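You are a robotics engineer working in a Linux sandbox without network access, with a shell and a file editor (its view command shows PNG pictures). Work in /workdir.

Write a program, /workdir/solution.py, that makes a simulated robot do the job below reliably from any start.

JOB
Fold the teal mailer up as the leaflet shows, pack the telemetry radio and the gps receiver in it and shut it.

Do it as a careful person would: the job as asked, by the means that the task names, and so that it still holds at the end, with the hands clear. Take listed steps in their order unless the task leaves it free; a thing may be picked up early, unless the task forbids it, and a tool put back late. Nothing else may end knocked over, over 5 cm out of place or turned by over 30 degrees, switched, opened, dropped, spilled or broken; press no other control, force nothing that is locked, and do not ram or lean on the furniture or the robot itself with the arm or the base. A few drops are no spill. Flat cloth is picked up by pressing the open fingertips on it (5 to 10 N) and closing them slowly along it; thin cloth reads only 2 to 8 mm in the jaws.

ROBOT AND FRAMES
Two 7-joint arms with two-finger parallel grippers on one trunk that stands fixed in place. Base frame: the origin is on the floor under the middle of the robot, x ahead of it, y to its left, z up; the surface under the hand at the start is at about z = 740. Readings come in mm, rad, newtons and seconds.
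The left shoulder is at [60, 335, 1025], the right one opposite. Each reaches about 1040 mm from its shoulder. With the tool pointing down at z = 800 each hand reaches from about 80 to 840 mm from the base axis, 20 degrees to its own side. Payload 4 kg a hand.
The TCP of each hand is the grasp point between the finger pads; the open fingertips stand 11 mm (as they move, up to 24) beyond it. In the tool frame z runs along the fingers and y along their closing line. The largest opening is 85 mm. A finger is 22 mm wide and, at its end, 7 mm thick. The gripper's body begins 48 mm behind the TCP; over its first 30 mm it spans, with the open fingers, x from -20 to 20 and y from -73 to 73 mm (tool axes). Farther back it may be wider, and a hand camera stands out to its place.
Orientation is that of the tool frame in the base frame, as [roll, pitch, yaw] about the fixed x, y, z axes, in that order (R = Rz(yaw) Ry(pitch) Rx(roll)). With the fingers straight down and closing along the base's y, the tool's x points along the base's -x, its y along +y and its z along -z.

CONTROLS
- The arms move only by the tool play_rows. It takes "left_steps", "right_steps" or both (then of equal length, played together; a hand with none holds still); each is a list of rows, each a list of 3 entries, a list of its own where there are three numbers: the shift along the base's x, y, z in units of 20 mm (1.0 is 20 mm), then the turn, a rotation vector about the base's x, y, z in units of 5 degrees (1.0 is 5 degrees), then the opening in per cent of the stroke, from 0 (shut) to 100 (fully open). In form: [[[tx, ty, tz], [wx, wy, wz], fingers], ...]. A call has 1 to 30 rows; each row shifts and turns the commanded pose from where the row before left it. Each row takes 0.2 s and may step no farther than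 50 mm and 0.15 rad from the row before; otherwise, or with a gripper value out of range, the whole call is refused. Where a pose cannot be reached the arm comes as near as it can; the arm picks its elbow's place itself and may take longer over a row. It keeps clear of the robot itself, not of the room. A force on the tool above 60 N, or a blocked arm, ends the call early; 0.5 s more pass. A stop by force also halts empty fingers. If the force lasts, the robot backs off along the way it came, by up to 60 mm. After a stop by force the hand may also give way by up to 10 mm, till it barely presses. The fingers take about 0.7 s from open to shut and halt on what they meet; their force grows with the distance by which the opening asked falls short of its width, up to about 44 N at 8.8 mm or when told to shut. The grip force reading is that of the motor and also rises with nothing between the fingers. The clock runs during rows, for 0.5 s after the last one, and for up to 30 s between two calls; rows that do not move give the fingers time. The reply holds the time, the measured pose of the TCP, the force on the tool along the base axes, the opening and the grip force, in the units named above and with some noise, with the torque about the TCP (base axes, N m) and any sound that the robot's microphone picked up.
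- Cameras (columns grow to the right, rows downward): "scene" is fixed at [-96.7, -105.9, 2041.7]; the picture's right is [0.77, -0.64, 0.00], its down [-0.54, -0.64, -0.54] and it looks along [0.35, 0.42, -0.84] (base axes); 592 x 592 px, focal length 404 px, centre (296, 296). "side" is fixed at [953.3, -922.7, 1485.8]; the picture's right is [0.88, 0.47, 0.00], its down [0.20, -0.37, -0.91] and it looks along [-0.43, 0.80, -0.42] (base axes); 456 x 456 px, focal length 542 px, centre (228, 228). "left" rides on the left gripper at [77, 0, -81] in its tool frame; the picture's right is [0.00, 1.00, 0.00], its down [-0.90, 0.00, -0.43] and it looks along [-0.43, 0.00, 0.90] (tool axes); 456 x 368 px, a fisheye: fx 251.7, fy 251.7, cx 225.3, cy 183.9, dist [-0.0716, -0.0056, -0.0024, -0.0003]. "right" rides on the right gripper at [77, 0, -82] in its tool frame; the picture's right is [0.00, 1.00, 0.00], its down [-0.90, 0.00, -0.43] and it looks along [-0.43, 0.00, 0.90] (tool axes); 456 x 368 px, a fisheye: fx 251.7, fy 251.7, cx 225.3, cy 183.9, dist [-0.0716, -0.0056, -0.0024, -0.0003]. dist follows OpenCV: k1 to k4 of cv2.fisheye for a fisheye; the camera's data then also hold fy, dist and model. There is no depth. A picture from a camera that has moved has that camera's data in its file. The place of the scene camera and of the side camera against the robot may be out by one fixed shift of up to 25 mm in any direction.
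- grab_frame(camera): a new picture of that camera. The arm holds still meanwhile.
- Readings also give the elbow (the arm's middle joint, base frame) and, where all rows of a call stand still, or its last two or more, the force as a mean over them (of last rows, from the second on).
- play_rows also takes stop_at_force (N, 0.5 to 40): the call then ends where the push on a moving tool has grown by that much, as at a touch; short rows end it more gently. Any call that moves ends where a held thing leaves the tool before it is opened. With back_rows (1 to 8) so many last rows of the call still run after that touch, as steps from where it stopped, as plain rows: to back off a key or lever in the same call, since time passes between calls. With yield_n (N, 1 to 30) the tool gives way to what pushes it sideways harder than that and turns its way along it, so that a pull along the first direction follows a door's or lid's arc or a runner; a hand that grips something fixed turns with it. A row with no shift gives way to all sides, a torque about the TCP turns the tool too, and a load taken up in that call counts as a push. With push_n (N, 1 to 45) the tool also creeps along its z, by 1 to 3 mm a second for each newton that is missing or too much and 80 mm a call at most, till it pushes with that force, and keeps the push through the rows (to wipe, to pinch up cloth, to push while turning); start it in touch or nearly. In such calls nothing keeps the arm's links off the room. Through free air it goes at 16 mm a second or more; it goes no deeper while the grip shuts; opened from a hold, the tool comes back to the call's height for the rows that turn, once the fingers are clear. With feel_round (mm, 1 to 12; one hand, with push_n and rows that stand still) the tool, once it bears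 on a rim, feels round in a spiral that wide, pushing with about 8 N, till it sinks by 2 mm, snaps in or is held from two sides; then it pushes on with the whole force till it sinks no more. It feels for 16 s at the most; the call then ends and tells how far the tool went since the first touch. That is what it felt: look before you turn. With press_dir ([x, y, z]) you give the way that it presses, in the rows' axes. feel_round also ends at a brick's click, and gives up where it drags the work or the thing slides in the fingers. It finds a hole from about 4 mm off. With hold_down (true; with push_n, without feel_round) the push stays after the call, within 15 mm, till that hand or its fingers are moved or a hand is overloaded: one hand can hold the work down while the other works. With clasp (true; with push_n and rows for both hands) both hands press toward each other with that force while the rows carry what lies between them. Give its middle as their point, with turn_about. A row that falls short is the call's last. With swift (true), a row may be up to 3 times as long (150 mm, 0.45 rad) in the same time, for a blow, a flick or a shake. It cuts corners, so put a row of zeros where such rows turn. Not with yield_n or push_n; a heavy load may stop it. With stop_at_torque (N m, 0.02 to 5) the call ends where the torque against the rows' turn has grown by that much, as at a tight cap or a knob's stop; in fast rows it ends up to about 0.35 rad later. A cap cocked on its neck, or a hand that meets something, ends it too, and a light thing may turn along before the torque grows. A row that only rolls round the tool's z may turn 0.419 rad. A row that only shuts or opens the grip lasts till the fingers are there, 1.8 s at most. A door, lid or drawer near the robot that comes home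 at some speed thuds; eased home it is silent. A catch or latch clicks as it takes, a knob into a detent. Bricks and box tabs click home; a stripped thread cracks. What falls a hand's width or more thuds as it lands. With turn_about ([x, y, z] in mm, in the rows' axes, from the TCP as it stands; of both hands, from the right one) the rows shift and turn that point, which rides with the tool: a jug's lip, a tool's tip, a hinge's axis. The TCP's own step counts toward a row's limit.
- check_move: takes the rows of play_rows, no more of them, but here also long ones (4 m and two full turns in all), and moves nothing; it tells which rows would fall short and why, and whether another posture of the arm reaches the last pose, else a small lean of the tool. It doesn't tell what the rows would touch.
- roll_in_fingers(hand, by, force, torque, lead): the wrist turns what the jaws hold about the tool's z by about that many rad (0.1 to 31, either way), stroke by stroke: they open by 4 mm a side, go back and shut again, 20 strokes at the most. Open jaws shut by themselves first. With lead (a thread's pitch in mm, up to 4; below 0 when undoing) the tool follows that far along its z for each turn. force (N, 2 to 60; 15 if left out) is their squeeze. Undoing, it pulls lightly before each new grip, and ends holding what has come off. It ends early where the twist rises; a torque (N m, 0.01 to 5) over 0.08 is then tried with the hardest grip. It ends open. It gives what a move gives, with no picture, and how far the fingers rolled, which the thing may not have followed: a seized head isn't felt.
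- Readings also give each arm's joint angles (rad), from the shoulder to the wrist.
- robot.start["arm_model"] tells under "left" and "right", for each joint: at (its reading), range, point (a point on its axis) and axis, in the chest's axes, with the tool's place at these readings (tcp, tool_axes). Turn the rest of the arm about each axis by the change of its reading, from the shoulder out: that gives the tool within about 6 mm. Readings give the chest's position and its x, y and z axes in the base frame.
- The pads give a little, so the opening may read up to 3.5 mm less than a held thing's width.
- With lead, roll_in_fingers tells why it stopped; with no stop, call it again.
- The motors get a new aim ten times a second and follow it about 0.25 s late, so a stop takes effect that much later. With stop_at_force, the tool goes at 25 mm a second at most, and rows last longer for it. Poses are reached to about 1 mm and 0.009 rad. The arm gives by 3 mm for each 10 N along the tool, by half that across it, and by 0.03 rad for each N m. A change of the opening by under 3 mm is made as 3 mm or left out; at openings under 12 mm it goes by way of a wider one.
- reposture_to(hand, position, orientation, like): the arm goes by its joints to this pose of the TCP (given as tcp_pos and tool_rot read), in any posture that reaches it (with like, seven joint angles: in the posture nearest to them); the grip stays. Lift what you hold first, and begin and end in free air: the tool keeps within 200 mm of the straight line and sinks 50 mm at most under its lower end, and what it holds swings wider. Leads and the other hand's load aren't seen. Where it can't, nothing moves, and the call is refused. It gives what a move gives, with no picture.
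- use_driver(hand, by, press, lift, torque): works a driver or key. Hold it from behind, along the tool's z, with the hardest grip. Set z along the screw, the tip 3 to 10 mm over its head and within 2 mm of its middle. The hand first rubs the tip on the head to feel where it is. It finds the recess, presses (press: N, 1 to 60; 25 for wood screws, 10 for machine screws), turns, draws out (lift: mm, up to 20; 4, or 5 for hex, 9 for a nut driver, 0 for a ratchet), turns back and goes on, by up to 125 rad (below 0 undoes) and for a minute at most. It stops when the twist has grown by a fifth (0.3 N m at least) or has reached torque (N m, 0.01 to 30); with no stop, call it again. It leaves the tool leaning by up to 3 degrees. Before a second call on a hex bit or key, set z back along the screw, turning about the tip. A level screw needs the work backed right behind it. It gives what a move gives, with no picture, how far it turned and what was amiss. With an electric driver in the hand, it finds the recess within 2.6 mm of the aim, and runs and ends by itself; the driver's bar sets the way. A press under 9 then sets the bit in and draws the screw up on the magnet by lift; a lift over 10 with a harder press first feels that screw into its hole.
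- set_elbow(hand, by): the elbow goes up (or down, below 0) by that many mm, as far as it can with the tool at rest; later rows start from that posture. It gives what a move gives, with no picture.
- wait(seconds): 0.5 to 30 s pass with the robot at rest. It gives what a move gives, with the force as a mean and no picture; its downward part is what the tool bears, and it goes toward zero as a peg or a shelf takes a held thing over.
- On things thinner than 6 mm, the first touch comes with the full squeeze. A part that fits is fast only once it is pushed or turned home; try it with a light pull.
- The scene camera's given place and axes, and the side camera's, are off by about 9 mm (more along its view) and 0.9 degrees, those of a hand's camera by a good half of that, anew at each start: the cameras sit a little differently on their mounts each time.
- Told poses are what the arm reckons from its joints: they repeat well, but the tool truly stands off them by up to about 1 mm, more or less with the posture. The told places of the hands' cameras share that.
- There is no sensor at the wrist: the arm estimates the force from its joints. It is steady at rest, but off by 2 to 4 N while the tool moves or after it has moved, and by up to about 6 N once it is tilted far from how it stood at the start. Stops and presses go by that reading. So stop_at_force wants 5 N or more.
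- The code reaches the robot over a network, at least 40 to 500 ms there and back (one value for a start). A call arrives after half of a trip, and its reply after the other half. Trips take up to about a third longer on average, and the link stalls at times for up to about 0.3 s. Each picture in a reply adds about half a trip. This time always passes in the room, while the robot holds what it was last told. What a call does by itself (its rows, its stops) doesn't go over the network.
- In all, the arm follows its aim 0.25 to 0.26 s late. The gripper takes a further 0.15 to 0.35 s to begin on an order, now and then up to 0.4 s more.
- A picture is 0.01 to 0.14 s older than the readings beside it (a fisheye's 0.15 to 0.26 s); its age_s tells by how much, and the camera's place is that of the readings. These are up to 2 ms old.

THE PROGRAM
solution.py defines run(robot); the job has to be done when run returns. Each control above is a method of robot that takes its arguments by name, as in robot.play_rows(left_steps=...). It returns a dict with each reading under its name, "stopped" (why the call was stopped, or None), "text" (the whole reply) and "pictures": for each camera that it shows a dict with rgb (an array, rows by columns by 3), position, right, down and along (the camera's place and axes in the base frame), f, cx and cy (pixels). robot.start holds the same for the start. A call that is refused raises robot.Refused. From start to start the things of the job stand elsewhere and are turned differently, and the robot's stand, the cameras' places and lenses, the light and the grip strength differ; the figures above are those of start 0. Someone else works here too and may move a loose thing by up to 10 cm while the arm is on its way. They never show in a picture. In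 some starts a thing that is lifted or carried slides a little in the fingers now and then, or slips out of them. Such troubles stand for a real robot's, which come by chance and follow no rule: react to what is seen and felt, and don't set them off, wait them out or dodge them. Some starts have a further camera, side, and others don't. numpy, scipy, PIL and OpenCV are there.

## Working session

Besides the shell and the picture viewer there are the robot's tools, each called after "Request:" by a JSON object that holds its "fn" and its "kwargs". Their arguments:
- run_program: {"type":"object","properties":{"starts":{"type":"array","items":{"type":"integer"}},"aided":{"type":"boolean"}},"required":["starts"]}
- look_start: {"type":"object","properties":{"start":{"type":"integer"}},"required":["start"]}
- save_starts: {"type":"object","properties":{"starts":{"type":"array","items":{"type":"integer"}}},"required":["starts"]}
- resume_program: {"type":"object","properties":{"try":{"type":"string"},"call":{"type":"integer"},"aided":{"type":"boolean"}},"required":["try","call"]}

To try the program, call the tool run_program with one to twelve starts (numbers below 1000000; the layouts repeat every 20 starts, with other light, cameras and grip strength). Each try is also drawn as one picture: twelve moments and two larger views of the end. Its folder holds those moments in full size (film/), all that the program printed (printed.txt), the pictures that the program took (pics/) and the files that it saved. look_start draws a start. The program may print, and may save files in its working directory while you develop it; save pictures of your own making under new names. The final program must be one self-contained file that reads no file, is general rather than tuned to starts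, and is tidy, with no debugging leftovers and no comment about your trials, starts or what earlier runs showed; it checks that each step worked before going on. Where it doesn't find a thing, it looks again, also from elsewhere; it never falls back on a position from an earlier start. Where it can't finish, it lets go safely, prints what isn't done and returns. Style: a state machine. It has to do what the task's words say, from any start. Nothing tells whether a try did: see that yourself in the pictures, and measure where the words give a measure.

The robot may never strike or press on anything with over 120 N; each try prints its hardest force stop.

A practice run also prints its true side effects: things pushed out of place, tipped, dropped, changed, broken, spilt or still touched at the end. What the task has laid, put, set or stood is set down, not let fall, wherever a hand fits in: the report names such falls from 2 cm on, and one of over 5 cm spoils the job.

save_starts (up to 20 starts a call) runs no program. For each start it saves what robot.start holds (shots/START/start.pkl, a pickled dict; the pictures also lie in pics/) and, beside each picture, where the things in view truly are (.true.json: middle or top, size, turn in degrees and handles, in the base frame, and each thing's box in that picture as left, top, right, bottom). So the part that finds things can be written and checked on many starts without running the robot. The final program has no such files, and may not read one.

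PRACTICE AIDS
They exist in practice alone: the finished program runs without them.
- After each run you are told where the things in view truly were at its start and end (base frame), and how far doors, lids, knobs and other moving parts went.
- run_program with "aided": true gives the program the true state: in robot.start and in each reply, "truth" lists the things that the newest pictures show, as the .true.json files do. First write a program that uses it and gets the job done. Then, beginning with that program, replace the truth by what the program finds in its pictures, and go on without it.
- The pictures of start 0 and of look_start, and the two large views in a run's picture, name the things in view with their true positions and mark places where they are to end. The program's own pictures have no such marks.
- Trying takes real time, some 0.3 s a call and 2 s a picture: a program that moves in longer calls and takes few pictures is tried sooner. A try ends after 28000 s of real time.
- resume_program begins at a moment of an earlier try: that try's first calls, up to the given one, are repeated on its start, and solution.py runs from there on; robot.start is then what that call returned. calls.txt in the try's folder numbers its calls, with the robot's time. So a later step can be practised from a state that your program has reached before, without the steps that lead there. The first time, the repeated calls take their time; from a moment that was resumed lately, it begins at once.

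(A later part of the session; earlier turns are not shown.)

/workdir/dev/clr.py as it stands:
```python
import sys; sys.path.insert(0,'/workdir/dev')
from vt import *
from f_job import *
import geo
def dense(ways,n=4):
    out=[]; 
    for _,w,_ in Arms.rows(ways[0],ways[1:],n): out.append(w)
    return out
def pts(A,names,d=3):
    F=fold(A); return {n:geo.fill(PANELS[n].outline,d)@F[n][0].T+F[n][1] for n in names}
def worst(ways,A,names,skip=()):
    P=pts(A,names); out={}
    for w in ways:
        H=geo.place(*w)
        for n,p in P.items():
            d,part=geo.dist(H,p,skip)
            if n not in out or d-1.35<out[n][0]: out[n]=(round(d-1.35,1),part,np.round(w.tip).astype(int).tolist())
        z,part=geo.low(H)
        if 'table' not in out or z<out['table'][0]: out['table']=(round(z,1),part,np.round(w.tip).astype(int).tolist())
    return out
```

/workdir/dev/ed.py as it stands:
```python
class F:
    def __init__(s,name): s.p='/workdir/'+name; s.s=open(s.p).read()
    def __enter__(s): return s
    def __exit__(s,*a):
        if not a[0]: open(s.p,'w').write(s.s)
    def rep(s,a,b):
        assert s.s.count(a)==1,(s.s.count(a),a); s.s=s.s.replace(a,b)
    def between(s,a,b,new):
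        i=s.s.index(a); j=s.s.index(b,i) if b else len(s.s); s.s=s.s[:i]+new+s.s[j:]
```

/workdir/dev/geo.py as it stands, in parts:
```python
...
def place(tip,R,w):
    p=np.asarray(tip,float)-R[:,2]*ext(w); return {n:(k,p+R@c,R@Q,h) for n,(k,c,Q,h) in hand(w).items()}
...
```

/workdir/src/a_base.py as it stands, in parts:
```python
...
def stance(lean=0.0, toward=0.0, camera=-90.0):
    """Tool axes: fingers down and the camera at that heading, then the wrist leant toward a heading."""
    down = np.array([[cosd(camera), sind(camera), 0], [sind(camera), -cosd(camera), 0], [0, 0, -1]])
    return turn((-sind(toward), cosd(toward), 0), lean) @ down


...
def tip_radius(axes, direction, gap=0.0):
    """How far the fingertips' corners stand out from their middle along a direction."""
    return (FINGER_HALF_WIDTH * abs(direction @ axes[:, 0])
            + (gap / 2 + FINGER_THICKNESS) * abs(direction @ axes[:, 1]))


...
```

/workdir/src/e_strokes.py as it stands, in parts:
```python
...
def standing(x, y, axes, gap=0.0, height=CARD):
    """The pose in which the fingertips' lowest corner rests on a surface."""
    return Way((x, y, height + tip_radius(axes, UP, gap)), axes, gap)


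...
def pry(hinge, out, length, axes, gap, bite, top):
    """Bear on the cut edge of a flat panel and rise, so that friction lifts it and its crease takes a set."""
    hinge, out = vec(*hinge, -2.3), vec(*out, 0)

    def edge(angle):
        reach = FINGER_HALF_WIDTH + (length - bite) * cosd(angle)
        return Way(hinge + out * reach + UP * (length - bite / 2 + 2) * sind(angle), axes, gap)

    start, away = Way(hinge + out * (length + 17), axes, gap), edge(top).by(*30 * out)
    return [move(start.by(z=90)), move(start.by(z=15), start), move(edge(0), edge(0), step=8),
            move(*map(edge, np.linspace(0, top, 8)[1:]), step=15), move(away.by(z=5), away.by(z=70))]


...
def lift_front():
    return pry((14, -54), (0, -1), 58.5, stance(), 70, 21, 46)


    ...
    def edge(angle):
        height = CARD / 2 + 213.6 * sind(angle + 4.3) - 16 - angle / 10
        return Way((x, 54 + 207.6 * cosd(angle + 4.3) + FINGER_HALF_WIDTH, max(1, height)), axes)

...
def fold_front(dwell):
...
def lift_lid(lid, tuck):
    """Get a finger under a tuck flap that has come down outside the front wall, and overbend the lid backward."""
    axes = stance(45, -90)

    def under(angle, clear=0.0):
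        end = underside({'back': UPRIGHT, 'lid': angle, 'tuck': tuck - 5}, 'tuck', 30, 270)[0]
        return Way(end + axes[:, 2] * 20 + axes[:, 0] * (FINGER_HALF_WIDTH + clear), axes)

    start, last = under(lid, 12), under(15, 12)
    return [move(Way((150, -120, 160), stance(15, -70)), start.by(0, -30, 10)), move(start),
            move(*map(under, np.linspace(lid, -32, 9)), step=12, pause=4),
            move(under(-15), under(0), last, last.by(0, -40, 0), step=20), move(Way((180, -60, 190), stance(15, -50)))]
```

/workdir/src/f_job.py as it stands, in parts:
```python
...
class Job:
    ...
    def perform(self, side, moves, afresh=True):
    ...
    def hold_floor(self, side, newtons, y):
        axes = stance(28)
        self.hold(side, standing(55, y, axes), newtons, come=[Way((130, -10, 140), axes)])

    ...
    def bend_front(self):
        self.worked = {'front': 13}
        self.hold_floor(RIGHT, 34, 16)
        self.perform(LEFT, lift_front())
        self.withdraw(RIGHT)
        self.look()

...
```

Request:
{"fn": "resume_program", "kwargs": {"try": "044_start11", "call": 374, "aided": true}}

```text
start 11: the program ran to its end; ended at 940 s after 46 calls; force stops 0; side effects: none; picture: runs/048_start11/film.png
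truly, at the start (base frame, mm): teal mailer middle [532.0, -214.0, 741.0], turned -34.0 degrees; telemetry radio middle [455.0, 177.0, 748.0], turned 117.0 degrees; teal mailer inside top [534.0, -211.0, 743.0], turned -34.0 degrees; gps receiver middle [597.0, -456.0, 748.0], turned -39.0 degrees; teal mailer left lid wing middle [542.0, -21.0, 741.0], turned to 0.0 degrees (shut 90.0, open 0.0); teal mailer left back ear middle [487.0, -85.0, 741.0], turned to 0.0 degrees (shut 90.0, open 0.0); teal mailer left inner wall middle [380.0, -112.0, 741.0], turned to 0.0 degrees (shut 90.0, open 0.0); teal mailer left wall top middle [406.0, -130.0, 741.0], turned to 0.0 degrees (shut 90.0, open 0.0); teal mailer left outer wall middle [434.0, -148.0, 741.0], turned to -0.0 degrees (shut 90.0, open 0.0); teal mailer lid middle [624.0, -77.0, 741.0], turned to -0.0 degrees (shut 90.0, open 0.0); teal mailer tuck flap middle [667.0, -12.0, 741.0], turned to -0.0 degrees (shut 90.0, open 0.0); teal mailer back wall middle [578.0, -145.0, 741.0], turned to -0.0 degrees (shut 90.0, open 0.0); teal mailer front wall middle [486.0, -283.0, 741.0], turned to 0.0 degrees (shut 90.0, open 0.0); teal mailer right front ear middle [576.0, -343.0, 741.0], turned to -0.0 degrees (shut 90.0, open 0.0); teal mailer left front ear middle [396.0, -222.0, 741.0], turned to -0.0 degrees (shut 90.0, open 0.0); teal mailer right lid wing middle [706.0, -131.0, 741.0], turned to 0.0 degrees (shut 90.0, open 0.0)
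truly, at the end (base frame, mm): teal mailer middle [511.0, 3.0, 741.0], turned -96.0 degrees; gps receiver middle [515.0, -23.0, 751.0], turned -18.0 degrees; teal mailer left wall top middle [519.0, 88.0, 801.0], turned to 88.0 degrees (shut 90.0, open 0.0); teal mailer right wall top middle [502.0, -82.0, 800.0], turned to 90.8 degrees (shut 90.0, open 0.0); teal mailer left outer wall middle [520.0, 91.0, 771.0], turned to 89.5 degrees (shut 90.0, open 0.0); teal mailer right outer wall middle [501.0, -85.0, 771.0], turned to 89.5 degrees (shut 90.0, open 0.0); teal mailer left lid wing middle [519.0, 76.0, 777.0], turned to 100.8 degrees (shut 90.0, open 0.0); teal mailer left inner wall middle [519.0, 84.0, 772.0], turned to 91.3 degrees (shut 90.0, open 0.0); teal mailer right lid wing middle [504.0, -69.0, 777.0], turned to 103.2 degrees (shut 90.0, open 0.0); teal mailer right inner wall middle [502.0, -78.0, 771.0], turned to 88.6 degrees (shut 90.0, open 0.0); teal mailer lid middle [511.0, 3.0, 798.0], turned to 91.4 degrees (shut 90.0, open 0.0); teal mailer back wall middle [564.0, -2.0, 771.0], turned to 91.1 degrees (shut 90.0, open 0.0); teal mailer tuck flap middle [460.0, 8.0, 770.0], turned to 88.1 degrees (shut 90.0, open 0.0); teal mailer front wall middle [457.0, 9.0, 771.0], turned to 89.3 degrees (shut 90.0, open 0.0)
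truly, parts that move: teal mailer left lid wing turns from 90 (shut) to 0 (open) degrees: 0 at the start, 0 to 100.8 on the way, 100.8 at the end; teal mailer left back ear turns from 90 (shut) to 0 (open) degrees: 0 at the start, 0 to 0 on the way, 0 at the end; teal mailer left inner wall turns from 90 (shut) to 0 (open) degrees: 0 at the start, 0 to 91.3 on the way, 91.3 at the end; teal mailer left wall top turns from 90 (shut) to 0 (open) degrees: 0 at the start, 0 to 88.1 on the way, 88 at the end; teal mailer left outer wall turns from 90 (shut) to 0 (open) degrees: -0 at the start, -0 to 89.5 on the way, 89.5 at the end; teal mailer lid turns from 90 (shut) to 0 (open) degrees: -0 at the start, -34.2 to 91.4 on the way, 91.4 at the end; teal mailer tuck flap turns from 90 (shut) to 0 (open) degrees: -0 at the start, -0 to 106.3 on the way, 88.1 at the end; teal mailer back wall turns from 90 (shut) to 0 (open) degrees: -0 at the start, -0 to 91.2 on the way, 91.1 at the end
The mailer is folded, packed and shut.
```

```bash
cd /workdir; ./ll 1 110
```

```text
resumed 374 ('shut_lid',)
    #375 r(103,-32,88) F(-1,1,1) w0.0 LW=100 LBE=89 LI=91 LT=88 LO=89 LID=50 T=48 B=91 F=90 RFE=89 LFE=89 RW=1
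    #380 l(-30,-112,103) F(-1,2,0) w0.0  |0,1,0
    #381 l(-30,-81,92) F(-1,2,1) w0.0  |0,1,0
    #382 l(-30,-59,124) F(-1,2,1) w0.0 LID=37 |0,1,0
    #383 l(-30,-20,162) F(-1,0,1) w0.0 LID=18 T=44 |0,1,0
    #384 l(-31,29,183) F(0,0,-1) w0.0 LID=-1 T=39 |0,1,0
    #385 l(-30,83,185) F(-1,-1,1) w0.0 LID=-24 |0,1,0
    #386 l(-30,109,178) F(0,-1,0) w0.0 LID=-34 T=34 B=88 |0,2,0
    #387  |0,2,0
    #388 l(-30,27,182) F(-1,3,0) w0.0 LID=-5 T=45 |0,2,0
    #389 l(-30,-57,161) F(-1,2,0) w0.0  |0,2,0
    #390 l(-180,-60,190) F(1,1,1) w0.0  |0,2,0
  look pose(-1.4,517.0,-5.8) err(-0.0,1.0,-0.0) LID=-5/-5 T=45/45 cpu0.5
#394 881s shut lid 
    #395 r(89,-33,129) F(0,-2,0) w0.0  |0,-1,0
    #400 l(-31,85,231) F(1,1,1) w60.5  |0,-1,0
    #401 l(-29,84,201) F(2,0,1) w60.5  |0,-1,0
    #402 l(-29,-18,76) F(-1,-1,3) w49.7 LID=68 T=106 |0,5,-2
    #404 r(175,-14,110) F(0,-1,0) w0.0 T=103 |1,8,-3
    #406 l(-29,-32,80) F(1,1,0) w43.6 B=91 |-1,-3,-1 stopped in row 3 (left hand): the held thing left the too
    #407 l(-29,-33,81) F(1,1,0) w43.6  |-1,-3,-1
    #408 l(-29,-53,57) F(0,1,3) w64.4 LID=87 T=91 |-1,-6,0
    #409  |-1,-6,0
    #410 l(-30,-54,136) F(1,2,0) w64.0  |-1,-7,0
  look pose(-3.8,510.1,-5.9) err(-0.8,-0.3,0.2) LID=87/87 T=89/91 cpu0.4
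#413 922s press lid 
  look pose(-3.7,510.2,-5.9) err(-0.6,-0.4,0.2) LID=90/91 cpu0.4
#420 939s END 
final 939s B=91 F=89 LBE=89 LFE=89 LI=91 LID=91 LO=89 LT=88 LW=100 RBE=89 RFE=89 RI=88 RO=89 RT=90 RW=103 T=88
```

```bash
cd /workdir; sed -i 's/np.linspace(lid, -32, 9)/np.linspace(lid, -28, 9)/' src/e_strokes.py; for d in runs/044*; do echo -n "$(basename $d): "; grep -A2 -E '^#.*(bend front|bend tuck|bend inner)' $d/log.txt | grep look | grep -oE ' (F|T|RI|LI)=[-0-9]+/[-0-9]+' | tr -d '\n'; echo; done; ./lf 044_start5 'bend front' 'raise front' 140
```

```text
044_start10:  T=17/18 F=12/13 RI=22/19 LI=20/20
044_start11:  T=18/18 F=11/13 RI=19/19 LI=20/20
044_start12:  T=16/18 F=13/12 RI=19/19 LI=17/18
044_start13:  T=17/18 F=11/13 RI=19/19 LI=21/21
044_start2:  T=16/17 F=12/13 RI=22/20 LI=22/20
044_start3:  T=18/18 F=11/13 RI=23/23 LI=19/20
044_start4:  T=19/18 F=13/12 RI=21/19 LI=22/20
044_start5:  T=17/17 F=-2/0 F=-2/1 F=-4/0 F=12/12 RI=20/19 LI=20/18
044_start6:  T=17/17 F=12/13 RI=20/19 LI=22/21
044_start9:  T=18/18 F=-4/0 F=13/12 RI=23/20 LI=21/18
#90 178s bend front 
    #99 r(55,26,4) F(4,0,6) w0.0 l(-14,-110,7) F(0,0,1) w70.4  stopped in row 3 (left hand): the held thing left the tool
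  look pose(-2.0,505.2,-3.3) err(-0.7,-0.4,0.1) F=-2/0? cpu1.4
#106 212s bend front 
    #115 r(55,24,4) F(2,1,6) w0.0 l(-16,-112,3) F(0,0,0) w70.8  stopped in row 2 (left hand): the held thing left the tool
  look pose(-3.2,511.1,-5.5) err(-0.5,-0.5,0.0) F=-2/1? cpu1.3
#122 245s bend front 
    #131 r(54,25,4) F(3,0,4) w0.0 l(-17,-110,9) F(0,0,0) w69.2  stopped in row 3 (left hand): the held thing left the tool
  look pose(-5.2,518.0,-8.5) err(-0.6,-0.4,-0.0) F=-4/0? cpu1.4
#138 280s slide (0,495,0)
  look pose(-2.1,502.6,-3.0) err(-0.5,-0.4,0.1)  cpu1.4
#148 299s bend front 
  look pose(-3.2,510.7,-6.0) err(-0.5,-0.1,-0.0) F=12/12? cpu1.5
#162 331s raise front 
```

```bash
cd /workdir; cat > /tmp/t4.py <<'E'
import sys; sys.path.insert(0,'/workdir/dev')
from clr import *
A={'back':84,'lid':3,'tuck':19}
def hh(ms,h):
    H=geo.place(*h); return min((geo.hh(geo.place(*w.on(-1)),H) for w in dense([w for m in ms for w in m.ways],10)),key=lambda a:a[0])
print('old',hh(lift_front(),standing(55,16,stance(28))))
for hx,hl,hy in((55,28,16),(45,28,10),(40,34,10),(30,40,10),(30,34,10)):
    h=standing(hx,hy,stance(hl)); print('holder',hx,hl,hy,worst([h],A,['lid',('wing',1),('back ear',1),'back']))
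    for px,pl in((-25,0),(-30,0),(-35,0),(-30,8),(-40,10)):
        print('   ',px,pl,hh(pry((px,-54),(0,-1),58.5,stance(pl),0,17,46),h)[:3])
E
python3 /tmp/t4.py
```

```text
old (24.4693643791451, 'out-', 'cam')
holder 55 28 16 {'lid': (11.3, 'body', [55, 16, 6]), ('wing', 1): (2.7, 'body', [55, 16, 6]), ('back ear', 1): (20.6, 'in-', [55, 16, 6]), 'back': (20.6, 'in-', [55, 16, 6]), 'table': (9.9, 'back-', [55, 16, 6])}
    -25 0 (0.08375955225943474, 'out-', 'cam')
    -30 0 (-2.2996087613547047, 'out-', 'cam')
    -35 0 (-5.673365381395975, 'out-', 'cam')
    -30 8 (7.383723564703745, 'out-', 'cam')
    -40 10 (3.174288249111483, 'out-', 'cam')
holder 45 28 10 {'lid': (11.9, 'body', [45, 10, 6]), ('wing', 1): (8.7, 'body', [45, 10, 6]), ('back ear', 1): (27.7, 'in-', [45, 10, 6]), 'back': (26.6, 'in-', [45, 10, 6]), 'table': (9.9, 'back-', [45, 10, 6])}
    -25 0 (-5.673365381395964, 'out-', 'cam')
    -30 0 (-6.333729742021646, 'out-', 'cam')
    -35 0 (-5.963809328646008, 'out-', 'cam')
    -30 8 (-1.763809328646003, 'out-', 'cam')
    -40 10 (-3.6638093286460105, 'out-', 'cam')
holder 40 34 10 {'lid': (13.7, 'body', [40, 10, 7]), ('wing', 1): (8.5, 'body', [40, 10, 7]), ('back ear', 1): (26.2, 'body', [40, 10, 7]), 'back': (26.3, 'in-', [40, 10, 7]), 'table': (9.2, 'back-', [40, 10, 7])}
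    -25 0 (-3.6638093286460087, 'out-', 'cam')
    -30 0 (-4.754131999650825, 'out-', 'cam')
    -35 0 (-6.316794315280511, 'out-', 'cam')
    -30 8 (3.2000880360980744, 'out-', 'cam')
    -40 10 (-1.5093746746665166, 'out-', 'cam')
holder 30 40 10 {'lid': (13.3, 'body', [30, 10, 7]), ('wing', 1): (7.4, 'wrist', [30, 10, 7]), ('back ear', 1): (19.6, 'body', [30, 10, 7]), 'back': (26.0, 'in-', [30, 10, 7]), 'table': (8.4, 'back-', [30, 10, 7])}
    -25 0 (-1.763809328646003, 'out-', 'cam')
    -30 0 (-3.6638093286460105, 'out-', 'cam')
    -35 0 (-5.353390251091847, 'out-', 'cam')
    -30 8 (3.1712308538049783, 'out-', 'cam')
    -40 10 (-0.4638093286460059, 'out-', 'cam')
holder 30 34 10 {'lid': (10.0, 'body', [30, 10, 7]), ('wing', 1): (6.4, 'wrist', [30, 10, 7]), ('back ear', 1): (25.3, 'body', [30, 10, 7]), 'back': (26.3, 'in-', [30, 10, 7]), 'table': (9.2, 'back-', [30, 10, 7])}
    -25 0 (-6.316794315280511, 'out-', 'cam')
    -30 0 (-6.490475908313964, 'out-', 'cam')
    -35 0 (-5.476637285758221, 'out-', 'cam')
    -30 8 (-2.207602549107314, 'out-', 'cam')
    -40 10 (-6.121605016936, 'out-', 'cam')
```

```bash
cd /workdir; cat > /tmp/t4.py <<'E'
import sys; sys.path.insert(0,'/workdir/dev')
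from clr import *
A={'back':86,'lid':3,'tuck':19}
def hh(ms,h):
    H=geo.place(*h); return min((geo.hh(geo.place(*w.on(-1)),H) for w in dense([w for m in ms for w in m.ways],10)),key=lambda a:a[0])
for hx,hl,hy,cam in((10,35,0,180),(10,45,0,180),(30,35,0,180),(20,45,5,180),(15,45,5,-150)):
    h=standing(hx,hy,stance(hl,0,cam)); print('holder',hx,hl,hy,cam,{k:v[:2] for k,v in worst(dense([POST,Way((130,-10,140),h.axes),h.by(z=60),h]),A,['lid',('wing',1),('back ear',1),'back','tuck']).items()})
    for px,gap in((0,70),(5,70),(-30,0)):
        print('   ',px,gap,hh(pry((px,-54),(0,-1),58.5,stance(),gap,19,46),h)[:3])
E
python3 /tmp/t4.py
```

```text
holder 10 35 0 180 {'lid': (-5.1, 'out+'), ('wing', 1): (-3.8, 'out+'), ('back ear', 1): (18.2, 'out+'), 'back': (4.7, 'out+'), 'tuck': (-3.6, 'bump'), 'table': (12.0, 'back+')}
    0 70 (11.213718172213692, 'in-', 'out-')
    5 70 (14.160290437902976, 'in-', 'out-')
    -30 0 (1.7781039574875592, 'wrist', 'bump')
holder 10 45 0 180 {'lid': (-5.2, 'out+'), ('wing', 1): (-5.2, 'out+'), ('back ear', 1): (4.4, 'out+'), 'back': (-1.7, 'out+'), 'tuck': (5.6, 'bump'), 'table': (11.3, 'back+')}
    0 70 (14.493663452575177, 'kn-', 'out-')
    5 70 (14.614506558542107, 'kn-', 'out-')
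    -30 0 (14.614506558542107, 'kn-', 'out-')
holder 30 35 0 180 {'lid': (-5.0, 'out+'), ('wing', 1): (-5.1, 'out+'), ('back ear', 1): (6.5, 'out+'), 'back': (4.7, 'out+'), 'tuck': (-1.8, 'bump'), 'table': (12.0, 'back+')}
    0 70 (14.80729098909999, 'out-', 'out-')
    5 70 (16.55734379843539, 'out-', 'out-')
    -30 0 (11.14715809154567, 'wrist', 'bump')
holder 20 45 5 180 {'lid': (-7.8, 'out+'), ('wing', 1): (-7.8, 'drv'), ('back ear', 1): (-2.7, 'out+'), 'back': (-4.3, 'out+'), 'tuck': (14.7, 'bump'), 'table': (11.3, 'back+')}
    0 70 (20.641174191404094, 'kn-', 'out-')
    5 70 (22.772696536079142, 'kn-', 'out-')
    -30 0 (21.91875300747713, 'out-', 'out-')
holder 15 45 5 -150 {'lid': (-5.8, 'out+'), ('wing', 1): (-4.1, 'out+'), ('back ear', 1): (19.5, 'body'), 'back': (8.2, 'out+'), 'tuck': (-1.1, 'drv'), 'table': (10.3, 'back-')}
    0 70 (2.0175374585757906, 'body', 'cam')
    5 70 (5.619568214097869, 'body', 'cam')
    -30 0 (-14.163682637818226, 'body', 'cam')
```

```bash
cd /workdir; for d in runs/04[04]*; do awk '/^#/{s=$3" "$4} /held thing left/{print s}' $d/log.txt; done | sort | uniq -c; cat > /tmp/t4.py <<'E'
import sys; sys.path.insert(0,'/workdir/dev')
from clr import *
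A={'back':86,'lid':3,'tuck':19}
def hh(ms,h):
    H=geo.place(*h); return min((geo.hh(geo.place(*w.on(-1)),H) for w in dense([w for m in ms for w in m.ways],10)),key=lambda a:a[0])
for hx,hl,hy in((50,34,10),(45,38,10),(55,28,10)):
    h=standing(hx,hy,stance(hl)); print('holder',hx,hl,hy,{k:v[:2] for k,v in worst([h],A,['lid',('wing',1),('back ear',1),'back']).items()})
    for px,pl in((-28,10),(-28,15),(-35,15),(-35,20)):
        print('   ',px,pl,hh(pry((px,-54),(0,-1),58.5,stance(pl),0,19,46),h)[:3])
    print('  fold', hh(fold_front(1),h)[:3])
E
python3 /tmp/t4.py
```

```text
      7 bend front
      2 pack gps
      1 pack telemetry
     15 raise lid
      2 roll wall
      8 shut lid
holder 50 34 10 {'lid': (16.3, 'body'), ('wing', 1): (5.3, 'body'), ('back ear', 1): (25.3, 'in-'), 'back': (25.3, 'in-'), 'table': (9.2, 'back-')}
    -28 10 (10.543065398747343, 'out-', 'cam')
    -28 15 (18.965092193157847, 'out-', 'cam')
    -35 15 (12.782687925573626, 'out-', 'cam')
    -35 20 (21.728462956469208, 'out-', 'cam')
  fold (25.288282380046844, 'out-', 'out+')
holder 45 38 10 {'lid': (17.4, 'body'), ('wing', 1): (5.3, 'body'), ('back ear', 1): (24.3, 'body'), 'back': (25.1, 'in-'), 'table': (8.7, 'back-')}
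    -28 10 (11.81817053665319, 'out-', 'cam')
    -28 15 (20.62896420382367, 'out-', 'cam')
    -35 15 (14.559396518634802, 'out-', 'cam')
    -35 20 (23.51943852936076, 'out-', 'cam')
  fold (27.250943953385406, 'out-', 'out+')
holder 55 28 10 {'lid': (13.2, 'body'), ('wing', 1): (5.4, 'body'), ('back ear', 1): (25.4, 'in-'), 'back': (25.4, 'in-'), 'table': (9.9, 'back-')}
    -28 10 (7.518652671776548, 'out-', 'cam')
    -28 15 (14.351373156159593, 'out-', 'cam')
    -35 15 (8.590477747289523, 'out-', 'cam')
    -35 20 (16.868705033865126, 'out-', 'cam')
  fold (21.340101547159158, 'out-', 'out+')
```

```bash
cd /workdir; python3 - <<'E'
import sys; sys.path.insert(0,'dev')
from ed import F
with F('src/e_strokes.py') as f:
    f.rep("hinge, out = vec(*hinge, -2.3), vec(*out, 0)","hinge, out = vec(*hinge, tip_radius(axes, UP, gap) - 2.3), vec(*out, 0)")
    f.rep("pry((14, -54), (0, -1), 58.5, stance(), 70, 21, 46)","pry((-28, -54), (0, -1), 58.5, stance(14), 0, 19, 46)")
with F('src/f_job.py') as f:
    f.rep('''        self.hold_floor(RIGHT, 34, 16)
        self.perform(LEFT, lift_front())''','''        self.hold_floor(RIGHT, 34, 10)
        self.perform(LEFT, lift_front())''')
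E
FAST=1 python3 dev/dry2.py 5 | tail; ./dv "verbose=('bend_front',),resume=[('044_start5',90),('044_start9',0)][:1],stop=('raise_front',)"; grep -n "bend front" runs/044_start9/log.txt
```

```text
start [-51.1 502.1   2.2] lid 1 [ 40. 380.   0.] wall [  0. 495.   0.] [array([282.8, 495.3,   0. ]), array([-279.2,  667.1,  152.5])]
  park gps receiver [310. 505.   0.]
The mailer is folded, packed and shut.
slides 2 time 613.2 calls 241
11:#77 174s bend front 
14:#93 210s bend front 
```

Request:
{"fn": "resume_program", "kwargs": {"try": "044_start5", "call": 90, "aided": true}}

```text
start 5: the program ran to its end; ended at 236 s after 28 calls; force stops 0; side effects: none; picture: runs/049_start5/film.png
truly, at the start (base frame, mm): teal mailer middle [502.0, 51.0, 741.0], turned -88.0 degrees; telemetry radio middle [673.0, 293.0, 748.0], turned 66.0 degrees; teal mailer inside top [506.0, 51.0, 743.0], turned -88.0 degrees; gps receiver middle [495.0, -283.0, 748.0], turned -111.0 degrees; teal mailer left inner wall middle [495.0, 234.0, 741.0], turned to 0.0 degrees (shut 90.0, open 0.0); teal mailer left wall top middle [496.0, 202.0, 741.0], turned to 0.0 degrees (shut 90.0, open 0.0); teal mailer left outer wall middle [498.0, 169.0, 741.0], turned to -0.0 degrees (shut 90.0, open 0.0); teal mailer left back ear middle [580.0, 163.0, 741.0], turned to 0.0 degrees (shut 90.0, open 0.0); teal mailer left front ear middle [416.0, 156.0, 741.0], turned to -0.0 degrees (shut 90.0, open 0.0); teal mailer left lid wing middle [664.0, 156.0, 741.0], turned to 0.0 degrees (shut 90.0, open 0.0); teal mailer right inner wall middle [509.0, -132.0, 741.0], turned to 0.0 degrees (shut 90.0, open 0.0); teal mailer back wall middle [586.0, 54.0, 741.0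], turned to -0.0 degrees (shut 90.0, open 0.0); teal mailer front wall middle [419.0, 48.0, 741.0], turned to 0.0 degrees (shut 90.0, open 0.0); teal mailer right wall top middle [508.0, -100.0, 741.0], turned to 0.0 degrees (shut 90.0, open 0.0); teal mailer right outer wall middle [507.0, -67.0, 741.0], turned to -0.0 degrees (shut 90.0, open 0.0); teal mailer lid middle [668.0, 57.0, 741.0], turned to -0.0 degrees (shut 90.0, open 0.0)
truly, at the end (base frame, mm): teal mailer middle [509.0, 2.0, 741.0], turned -92.0 degrees; telemetry radio middle [673.0, 293.0, 748.0], turned 66.0 degrees; teal mailer inside top [513.0, 2.0, 743.0], turned -92.0 degrees; gps receiver middle [505.0, -310.0, 748.0], turned -97.0 degrees; teal mailer right lid wing middle [585.0, -99.0, 851.0], turned to 0.1 degrees (shut 90.0, open 0.0); teal mailer left lid wing middle [591.0, 98.0, 851.0], turned to 0.2 degrees (shut 90.0, open 0.0); teal mailer tuck flap middle [597.0, -1.0, 927.0], turned to 18.6 degrees (shut 90.0, open 0.0); teal mailer right back ear middle [568.0, -109.0, 769.0], turned to -4.2 degrees (shut 90.0, open 0.0); teal mailer left back ear middle [575.0, 108.0, 769.0], turned to -4.2 degrees (shut 90.0, open 0.0); teal mailer left inner wall middle [515.0, 185.0, 742.0], turned to 0.0 degrees (shut 90.0, open 0.0); teal mailer right inner wall middle [503.0, -181.0, 742.0], turned to -0.0 degrees (shut 90.0, open 0.0); teal mailer left wall top middle [514.0, 153.0, 742.0], turned to 0.2 degrees (shut 90.0, open 0.0); teal mailer right wall top middle [504.0, -149.0, 742.0], turned to 0.2 degrees (shut 90.0, open 0.0); teal mailer lid middle [588.0, -1.0, 850.0], turned to 0.3 degrees (shut 90.0, open 0.0); teal mailer left outer wall middle [513.0, 120.0, 742.0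], turned to 0.0 degrees (shut 90.0, open 0.0); teal mailer right outer wall middle [505.0, -116.0, 742.0], turned to 0.0 degrees (shut 90.0, open 0.0)
truly, parts that move: teal mailer left inner wall turns from 90 (shut) to 0 (open) degrees: 0 at the start, 0 to 0 on the way, 0 at the end; teal mailer left wall top turns from 90 (shut) to 0 (open) degrees: 0 at the start, 0 to 0.5 on the way, 0.2 at the end; teal mailer left outer wall turns from 90 (shut) to 0 (open) degrees: -0 at the start, -0.1 to 0.5 on the way, 0 at the end; teal mailer left back ear turns from 90 (shut) to 0 (open) degrees: 0 at the start, -17.1 to 0.1 on the way, -4.2 at the end; teal mailer left front ear turns from 90 (shut) to 0 (open) degrees: -0 at the start, -0 to 0.1 on the way, 0.1 at the end; teal mailer left lid wing turns from 90 (shut) to 0 (open) degrees: 0 at the start, 0 to 0.2 on the way, 0.2 at the end; teal mailer right inner wall turns from 90 (shut) to 0 (open) degrees: 0 at the start, 0 to 0 on the way, -0 at the end; teal mailer back wall turns from 90 (shut) to 0 (open) degrees: -0 at the start, -0 to 144 on the way, 76.9 at the end
The mailer is folded, packed and shut.
```

```bash
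cd /workdir; ./ll 1 130
```

```text
resumed 90 ('bend_front',)
    #91 r(55,10,66) F(1,1,2) w0.0 LBE=-4 B=77 RBE=-4 T=18 |0,0,0
    #96 l(29,-131,89) F(0,1,0) w0.0  |0,0,0
    #97 l(27,-129,1) F(0,0,3) w0.0  |0,0,0
    #98 l(27,-115,1) F(-4,-18,6) w0.0  |0,8,0
    #99 l(28,-92,36) F(0,-1,0) w0.0 F=3 |-1,10,-1
    #100 l(27,-121,106) F(0,1,-1) w0.0  |-1,10,-1
  look pose(-1.1,503.7,-1.1) err(-0.8,-0.3,0.0) F=0/3? cpu1.3
#104 206s bend front 
    #105 r(55,9,66) F(2,2,2) w0.0  |1,0,0
    #110 l(27,-129,90) F(1,0,-1) w0.0  |0,1,0
    #111 l(28,-129,1) F(-2,-1,4) w0.0  |0,1,0
    #112 l(29,-115,1) F(-5,-18,10) w0.0  |-1,9,0
    #113 l(28,-101,35) F(-3,-12,3) w0.0 F=37 |-1,11,-1
    #114 l(28,-122,106) F(1,0,0) w0.0 F=13 |-1,11,-1
  look pose(-2.2,509.2,-1.8) err(-0.2,0.2,0.1) F=13/13? cpu1.4
#118 235s raise front 
final 235s B=76 F=13 LBE=-4 LFE=0 LI=0 LID=0 LO=0 LT=0 LW=0 RBE=-4 RFE=0 RI=0 RO=0 RT=0 RW=0 T=18
```

```bash
cd /workdir; python3 - <<'E'
import sys; sys.path.insert(0,'dev')
from ed import F
with F('src/e_strokes.py') as f:
    f.rep("pry((-28, -54), (0, -1), 58.5, stance(14), 0, 19, 46)","pry((-26, -54), (0, -1), 58.5, stance(12), 0, 28, 52)")
    f.rep("edge(top).by(*30 * out)","edge(top).by(*(bite + 17) * out)")
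with F('src/f_job.py') as f:
    f.rep('''        self.hold_floor(RIGHT, 34, 10)''','''        self.hold_floor(RIGHT, 38, 8)''')
E
./dv "verbose=('bend_front',),resume=[('044_start5',90),('044_start9',77)],stop=('raise_front',)"
```

```text
(no output)
```

Request:
{"fn": "resume_program", "kwargs": {"try": "044_start5", "call": 90, "aided": true}}

```text
start 5: the program ran to its end; ended at 207 s after 14 calls; force stops 0; side effects: none; picture: runs/050_start5/film.png
truly, at the start (base frame, mm): teal mailer middle [502.0, 51.0, 741.0], turned -88.0 degrees; telemetry radio middle [673.0, 293.0, 748.0], turned 66.0 degrees; teal mailer inside top [506.0, 51.0, 743.0], turned -88.0 degrees; gps receiver middle [495.0, -283.0, 748.0], turned -111.0 degrees; teal mailer left inner wall middle [495.0, 234.0, 741.0], turned to 0.0 degrees (shut 90.0, open 0.0); teal mailer left wall top middle [496.0, 202.0, 741.0], turned to 0.0 degrees (shut 90.0, open 0.0); teal mailer left outer wall middle [498.0, 169.0, 741.0], turned to -0.0 degrees (shut 90.0, open 0.0); teal mailer left back ear middle [580.0, 163.0, 741.0], turned to 0.0 degrees (shut 90.0, open 0.0); teal mailer left front ear middle [416.0, 156.0, 741.0], turned to -0.0 degrees (shut 90.0, open 0.0); teal mailer left lid wing middle [664.0, 156.0, 741.0], turned to 0.0 degrees (shut 90.0, open 0.0); teal mailer right inner wall middle [509.0, -132.0, 741.0], turned to 0.0 degrees (shut 90.0, open 0.0); teal mailer back wall middle [586.0, 54.0, 741.0], turned to -0.0 degrees (shut 90.0, open 0.0); teal mailer front wall middle [419.0, 48.0, 741.0], turned to 0.0 degrees (shut 90.0, open 0.0); teal mailer right wall top middle [508.0, -100.0, 741.0], turned to 0.0 degrees (shut 90.0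, open 0.0); teal mailer right outer wall middle [507.0, -67.0, 741.0], turned to -0.0 degrees (shut 90.0, open 0.0); teal mailer lid middle [668.0, 57.0, 741.0], turned to -0.0 degrees (shut 90.0, open 0.0)
truly, at the end (base frame, mm): teal mailer middle [506.0, 2.0, 741.0], turned -92.0 degrees; telemetry radio middle [673.0, 293.0, 748.0], turned 66.0 degrees; teal mailer inside top [510.0, 2.0, 743.0], turned -92.0 degrees; gps receiver middle [505.0, -310.0, 748.0], turned -97.0 degrees; teal mailer right lid wing middle [582.0, -99.0, 851.0], turned to 0.1 degrees (shut 90.0, open 0.0); teal mailer left lid wing middle [588.0, 98.0, 851.0], turned to 0.2 degrees (shut 90.0, open 0.0); teal mailer tuck flap middle [593.0, -1.0, 927.0], turned to 18.6 degrees (shut 90.0, open 0.0); teal mailer right back ear middle [565.0, -109.0, 769.0], turned to -4.2 degrees (shut 90.0, open 0.0); teal mailer left back ear middle [571.0, 108.0, 769.0], turned to -4.2 degrees (shut 90.0, open 0.0); teal mailer right inner wall middle [500.0, -181.0, 742.0], turned to -0.0 degrees (shut 90.0, open 0.0); teal mailer left inner wall middle [511.0, 185.0, 742.0], turned to 0.0 degrees (shut 90.0, open 0.0); teal mailer right wall top middle [501.0, -149.0, 742.0], turned to 0.2 degrees (shut 90.0, open 0.0); teal mailer left wall top middle [510.0, 152.0, 742.0], turned to 0.2 degrees (shut 90.0, open 0.0); teal mailer lid middle [585.0, -1.0, 850.0], turned to 0.3 degrees (shut 90.0, open 0.0); teal mailer right outer wall middle [502.0, -116.0, 742.0], turned to 0.0 degrees (shut 90.0, open 0.0); teal mailer left outer wall middle [510.0, 120.0, 742.0], turned to 0.1 degrees (shut 90.0, open 0.0)
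truly, parts that move: teal mailer left inner wall turns from 90 (shut) to 0 (open) degrees: 0 at the start, 0 to 0 on the way, 0 at the end; teal mailer left wall top turns from 90 (shut) to 0 (open) degrees: 0 at the start, 0 to 0.2 on the way, 0.2 at the end; teal mailer left outer wall turns from 90 (shut) to 0 (open) degrees: -0 at the start, -0 to 0.1 on the way, 0.1 at the end; teal mailer left back ear turns from 90 (shut) to 0 (open) degrees: 0 at the start, -4.2 to 0 on the way, -4.2 at the end; teal mailer left front ear turns from 90 (shut) to 0 (open) degrees: -0 at the start, -0 to 0.1 on the way, 0.1 at the end; teal mailer left lid wing turns from 90 (shut) to 0 (open) degrees: 0 at the start, 0 to 0.2 on the way, 0.2 at the end; teal mailer right inner wall turns from 90 (shut) to 0 (open) degrees: 0 at the start, 0 to 0 on the way, -0 at the end; teal mailer back wall turns from 90 (shut) to 0 (open) degrees: -0 at the start, -0 to 77.6 on the way, 77 at the end
The mailer is folded, packed and shut.
```

```bash
cd /workdir; ./ll 1 130
```

```text
resumed 90 ('bend_front',)
    #91 r(56,8,67) F(0,1,2) w0.0 LBE=-4 B=77 RBE=-4 T=18 |0,0,0
    #96 l(26,-130,89) F(1,0,-1) w0.0  |0,0,0
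    #97 l(26,-130,1) F(-2,0,5) w0.0  |0,0,0
    #98 l(26,-111,1) F(-5,-23,11) w0.0  |-1,13,-1
    #99 l(25,-97,36) F(-4,-19,8) w0.0 F=37 |-1,15,-1
    #100 l(26,-130,106) F(0,0,-2) w0.0 F=13 |-1,15,-1
  look pose(-2.2,505.9,-1.7) err(-0.4,0.1,0.1) F=13/13? cpu1.5
#104 206s raise front 
final 206s B=77 F=13 LBE=-4 LFE=0 LI=0 LID=0 LO=0 LT=0 LW=0 RBE=-4 RFE=0 RI=0 RO=0 RT=0 RW=0 T=18
```

```bash
cd /workdir; ./dv "verbose=()"
```

```text
(no output)
```

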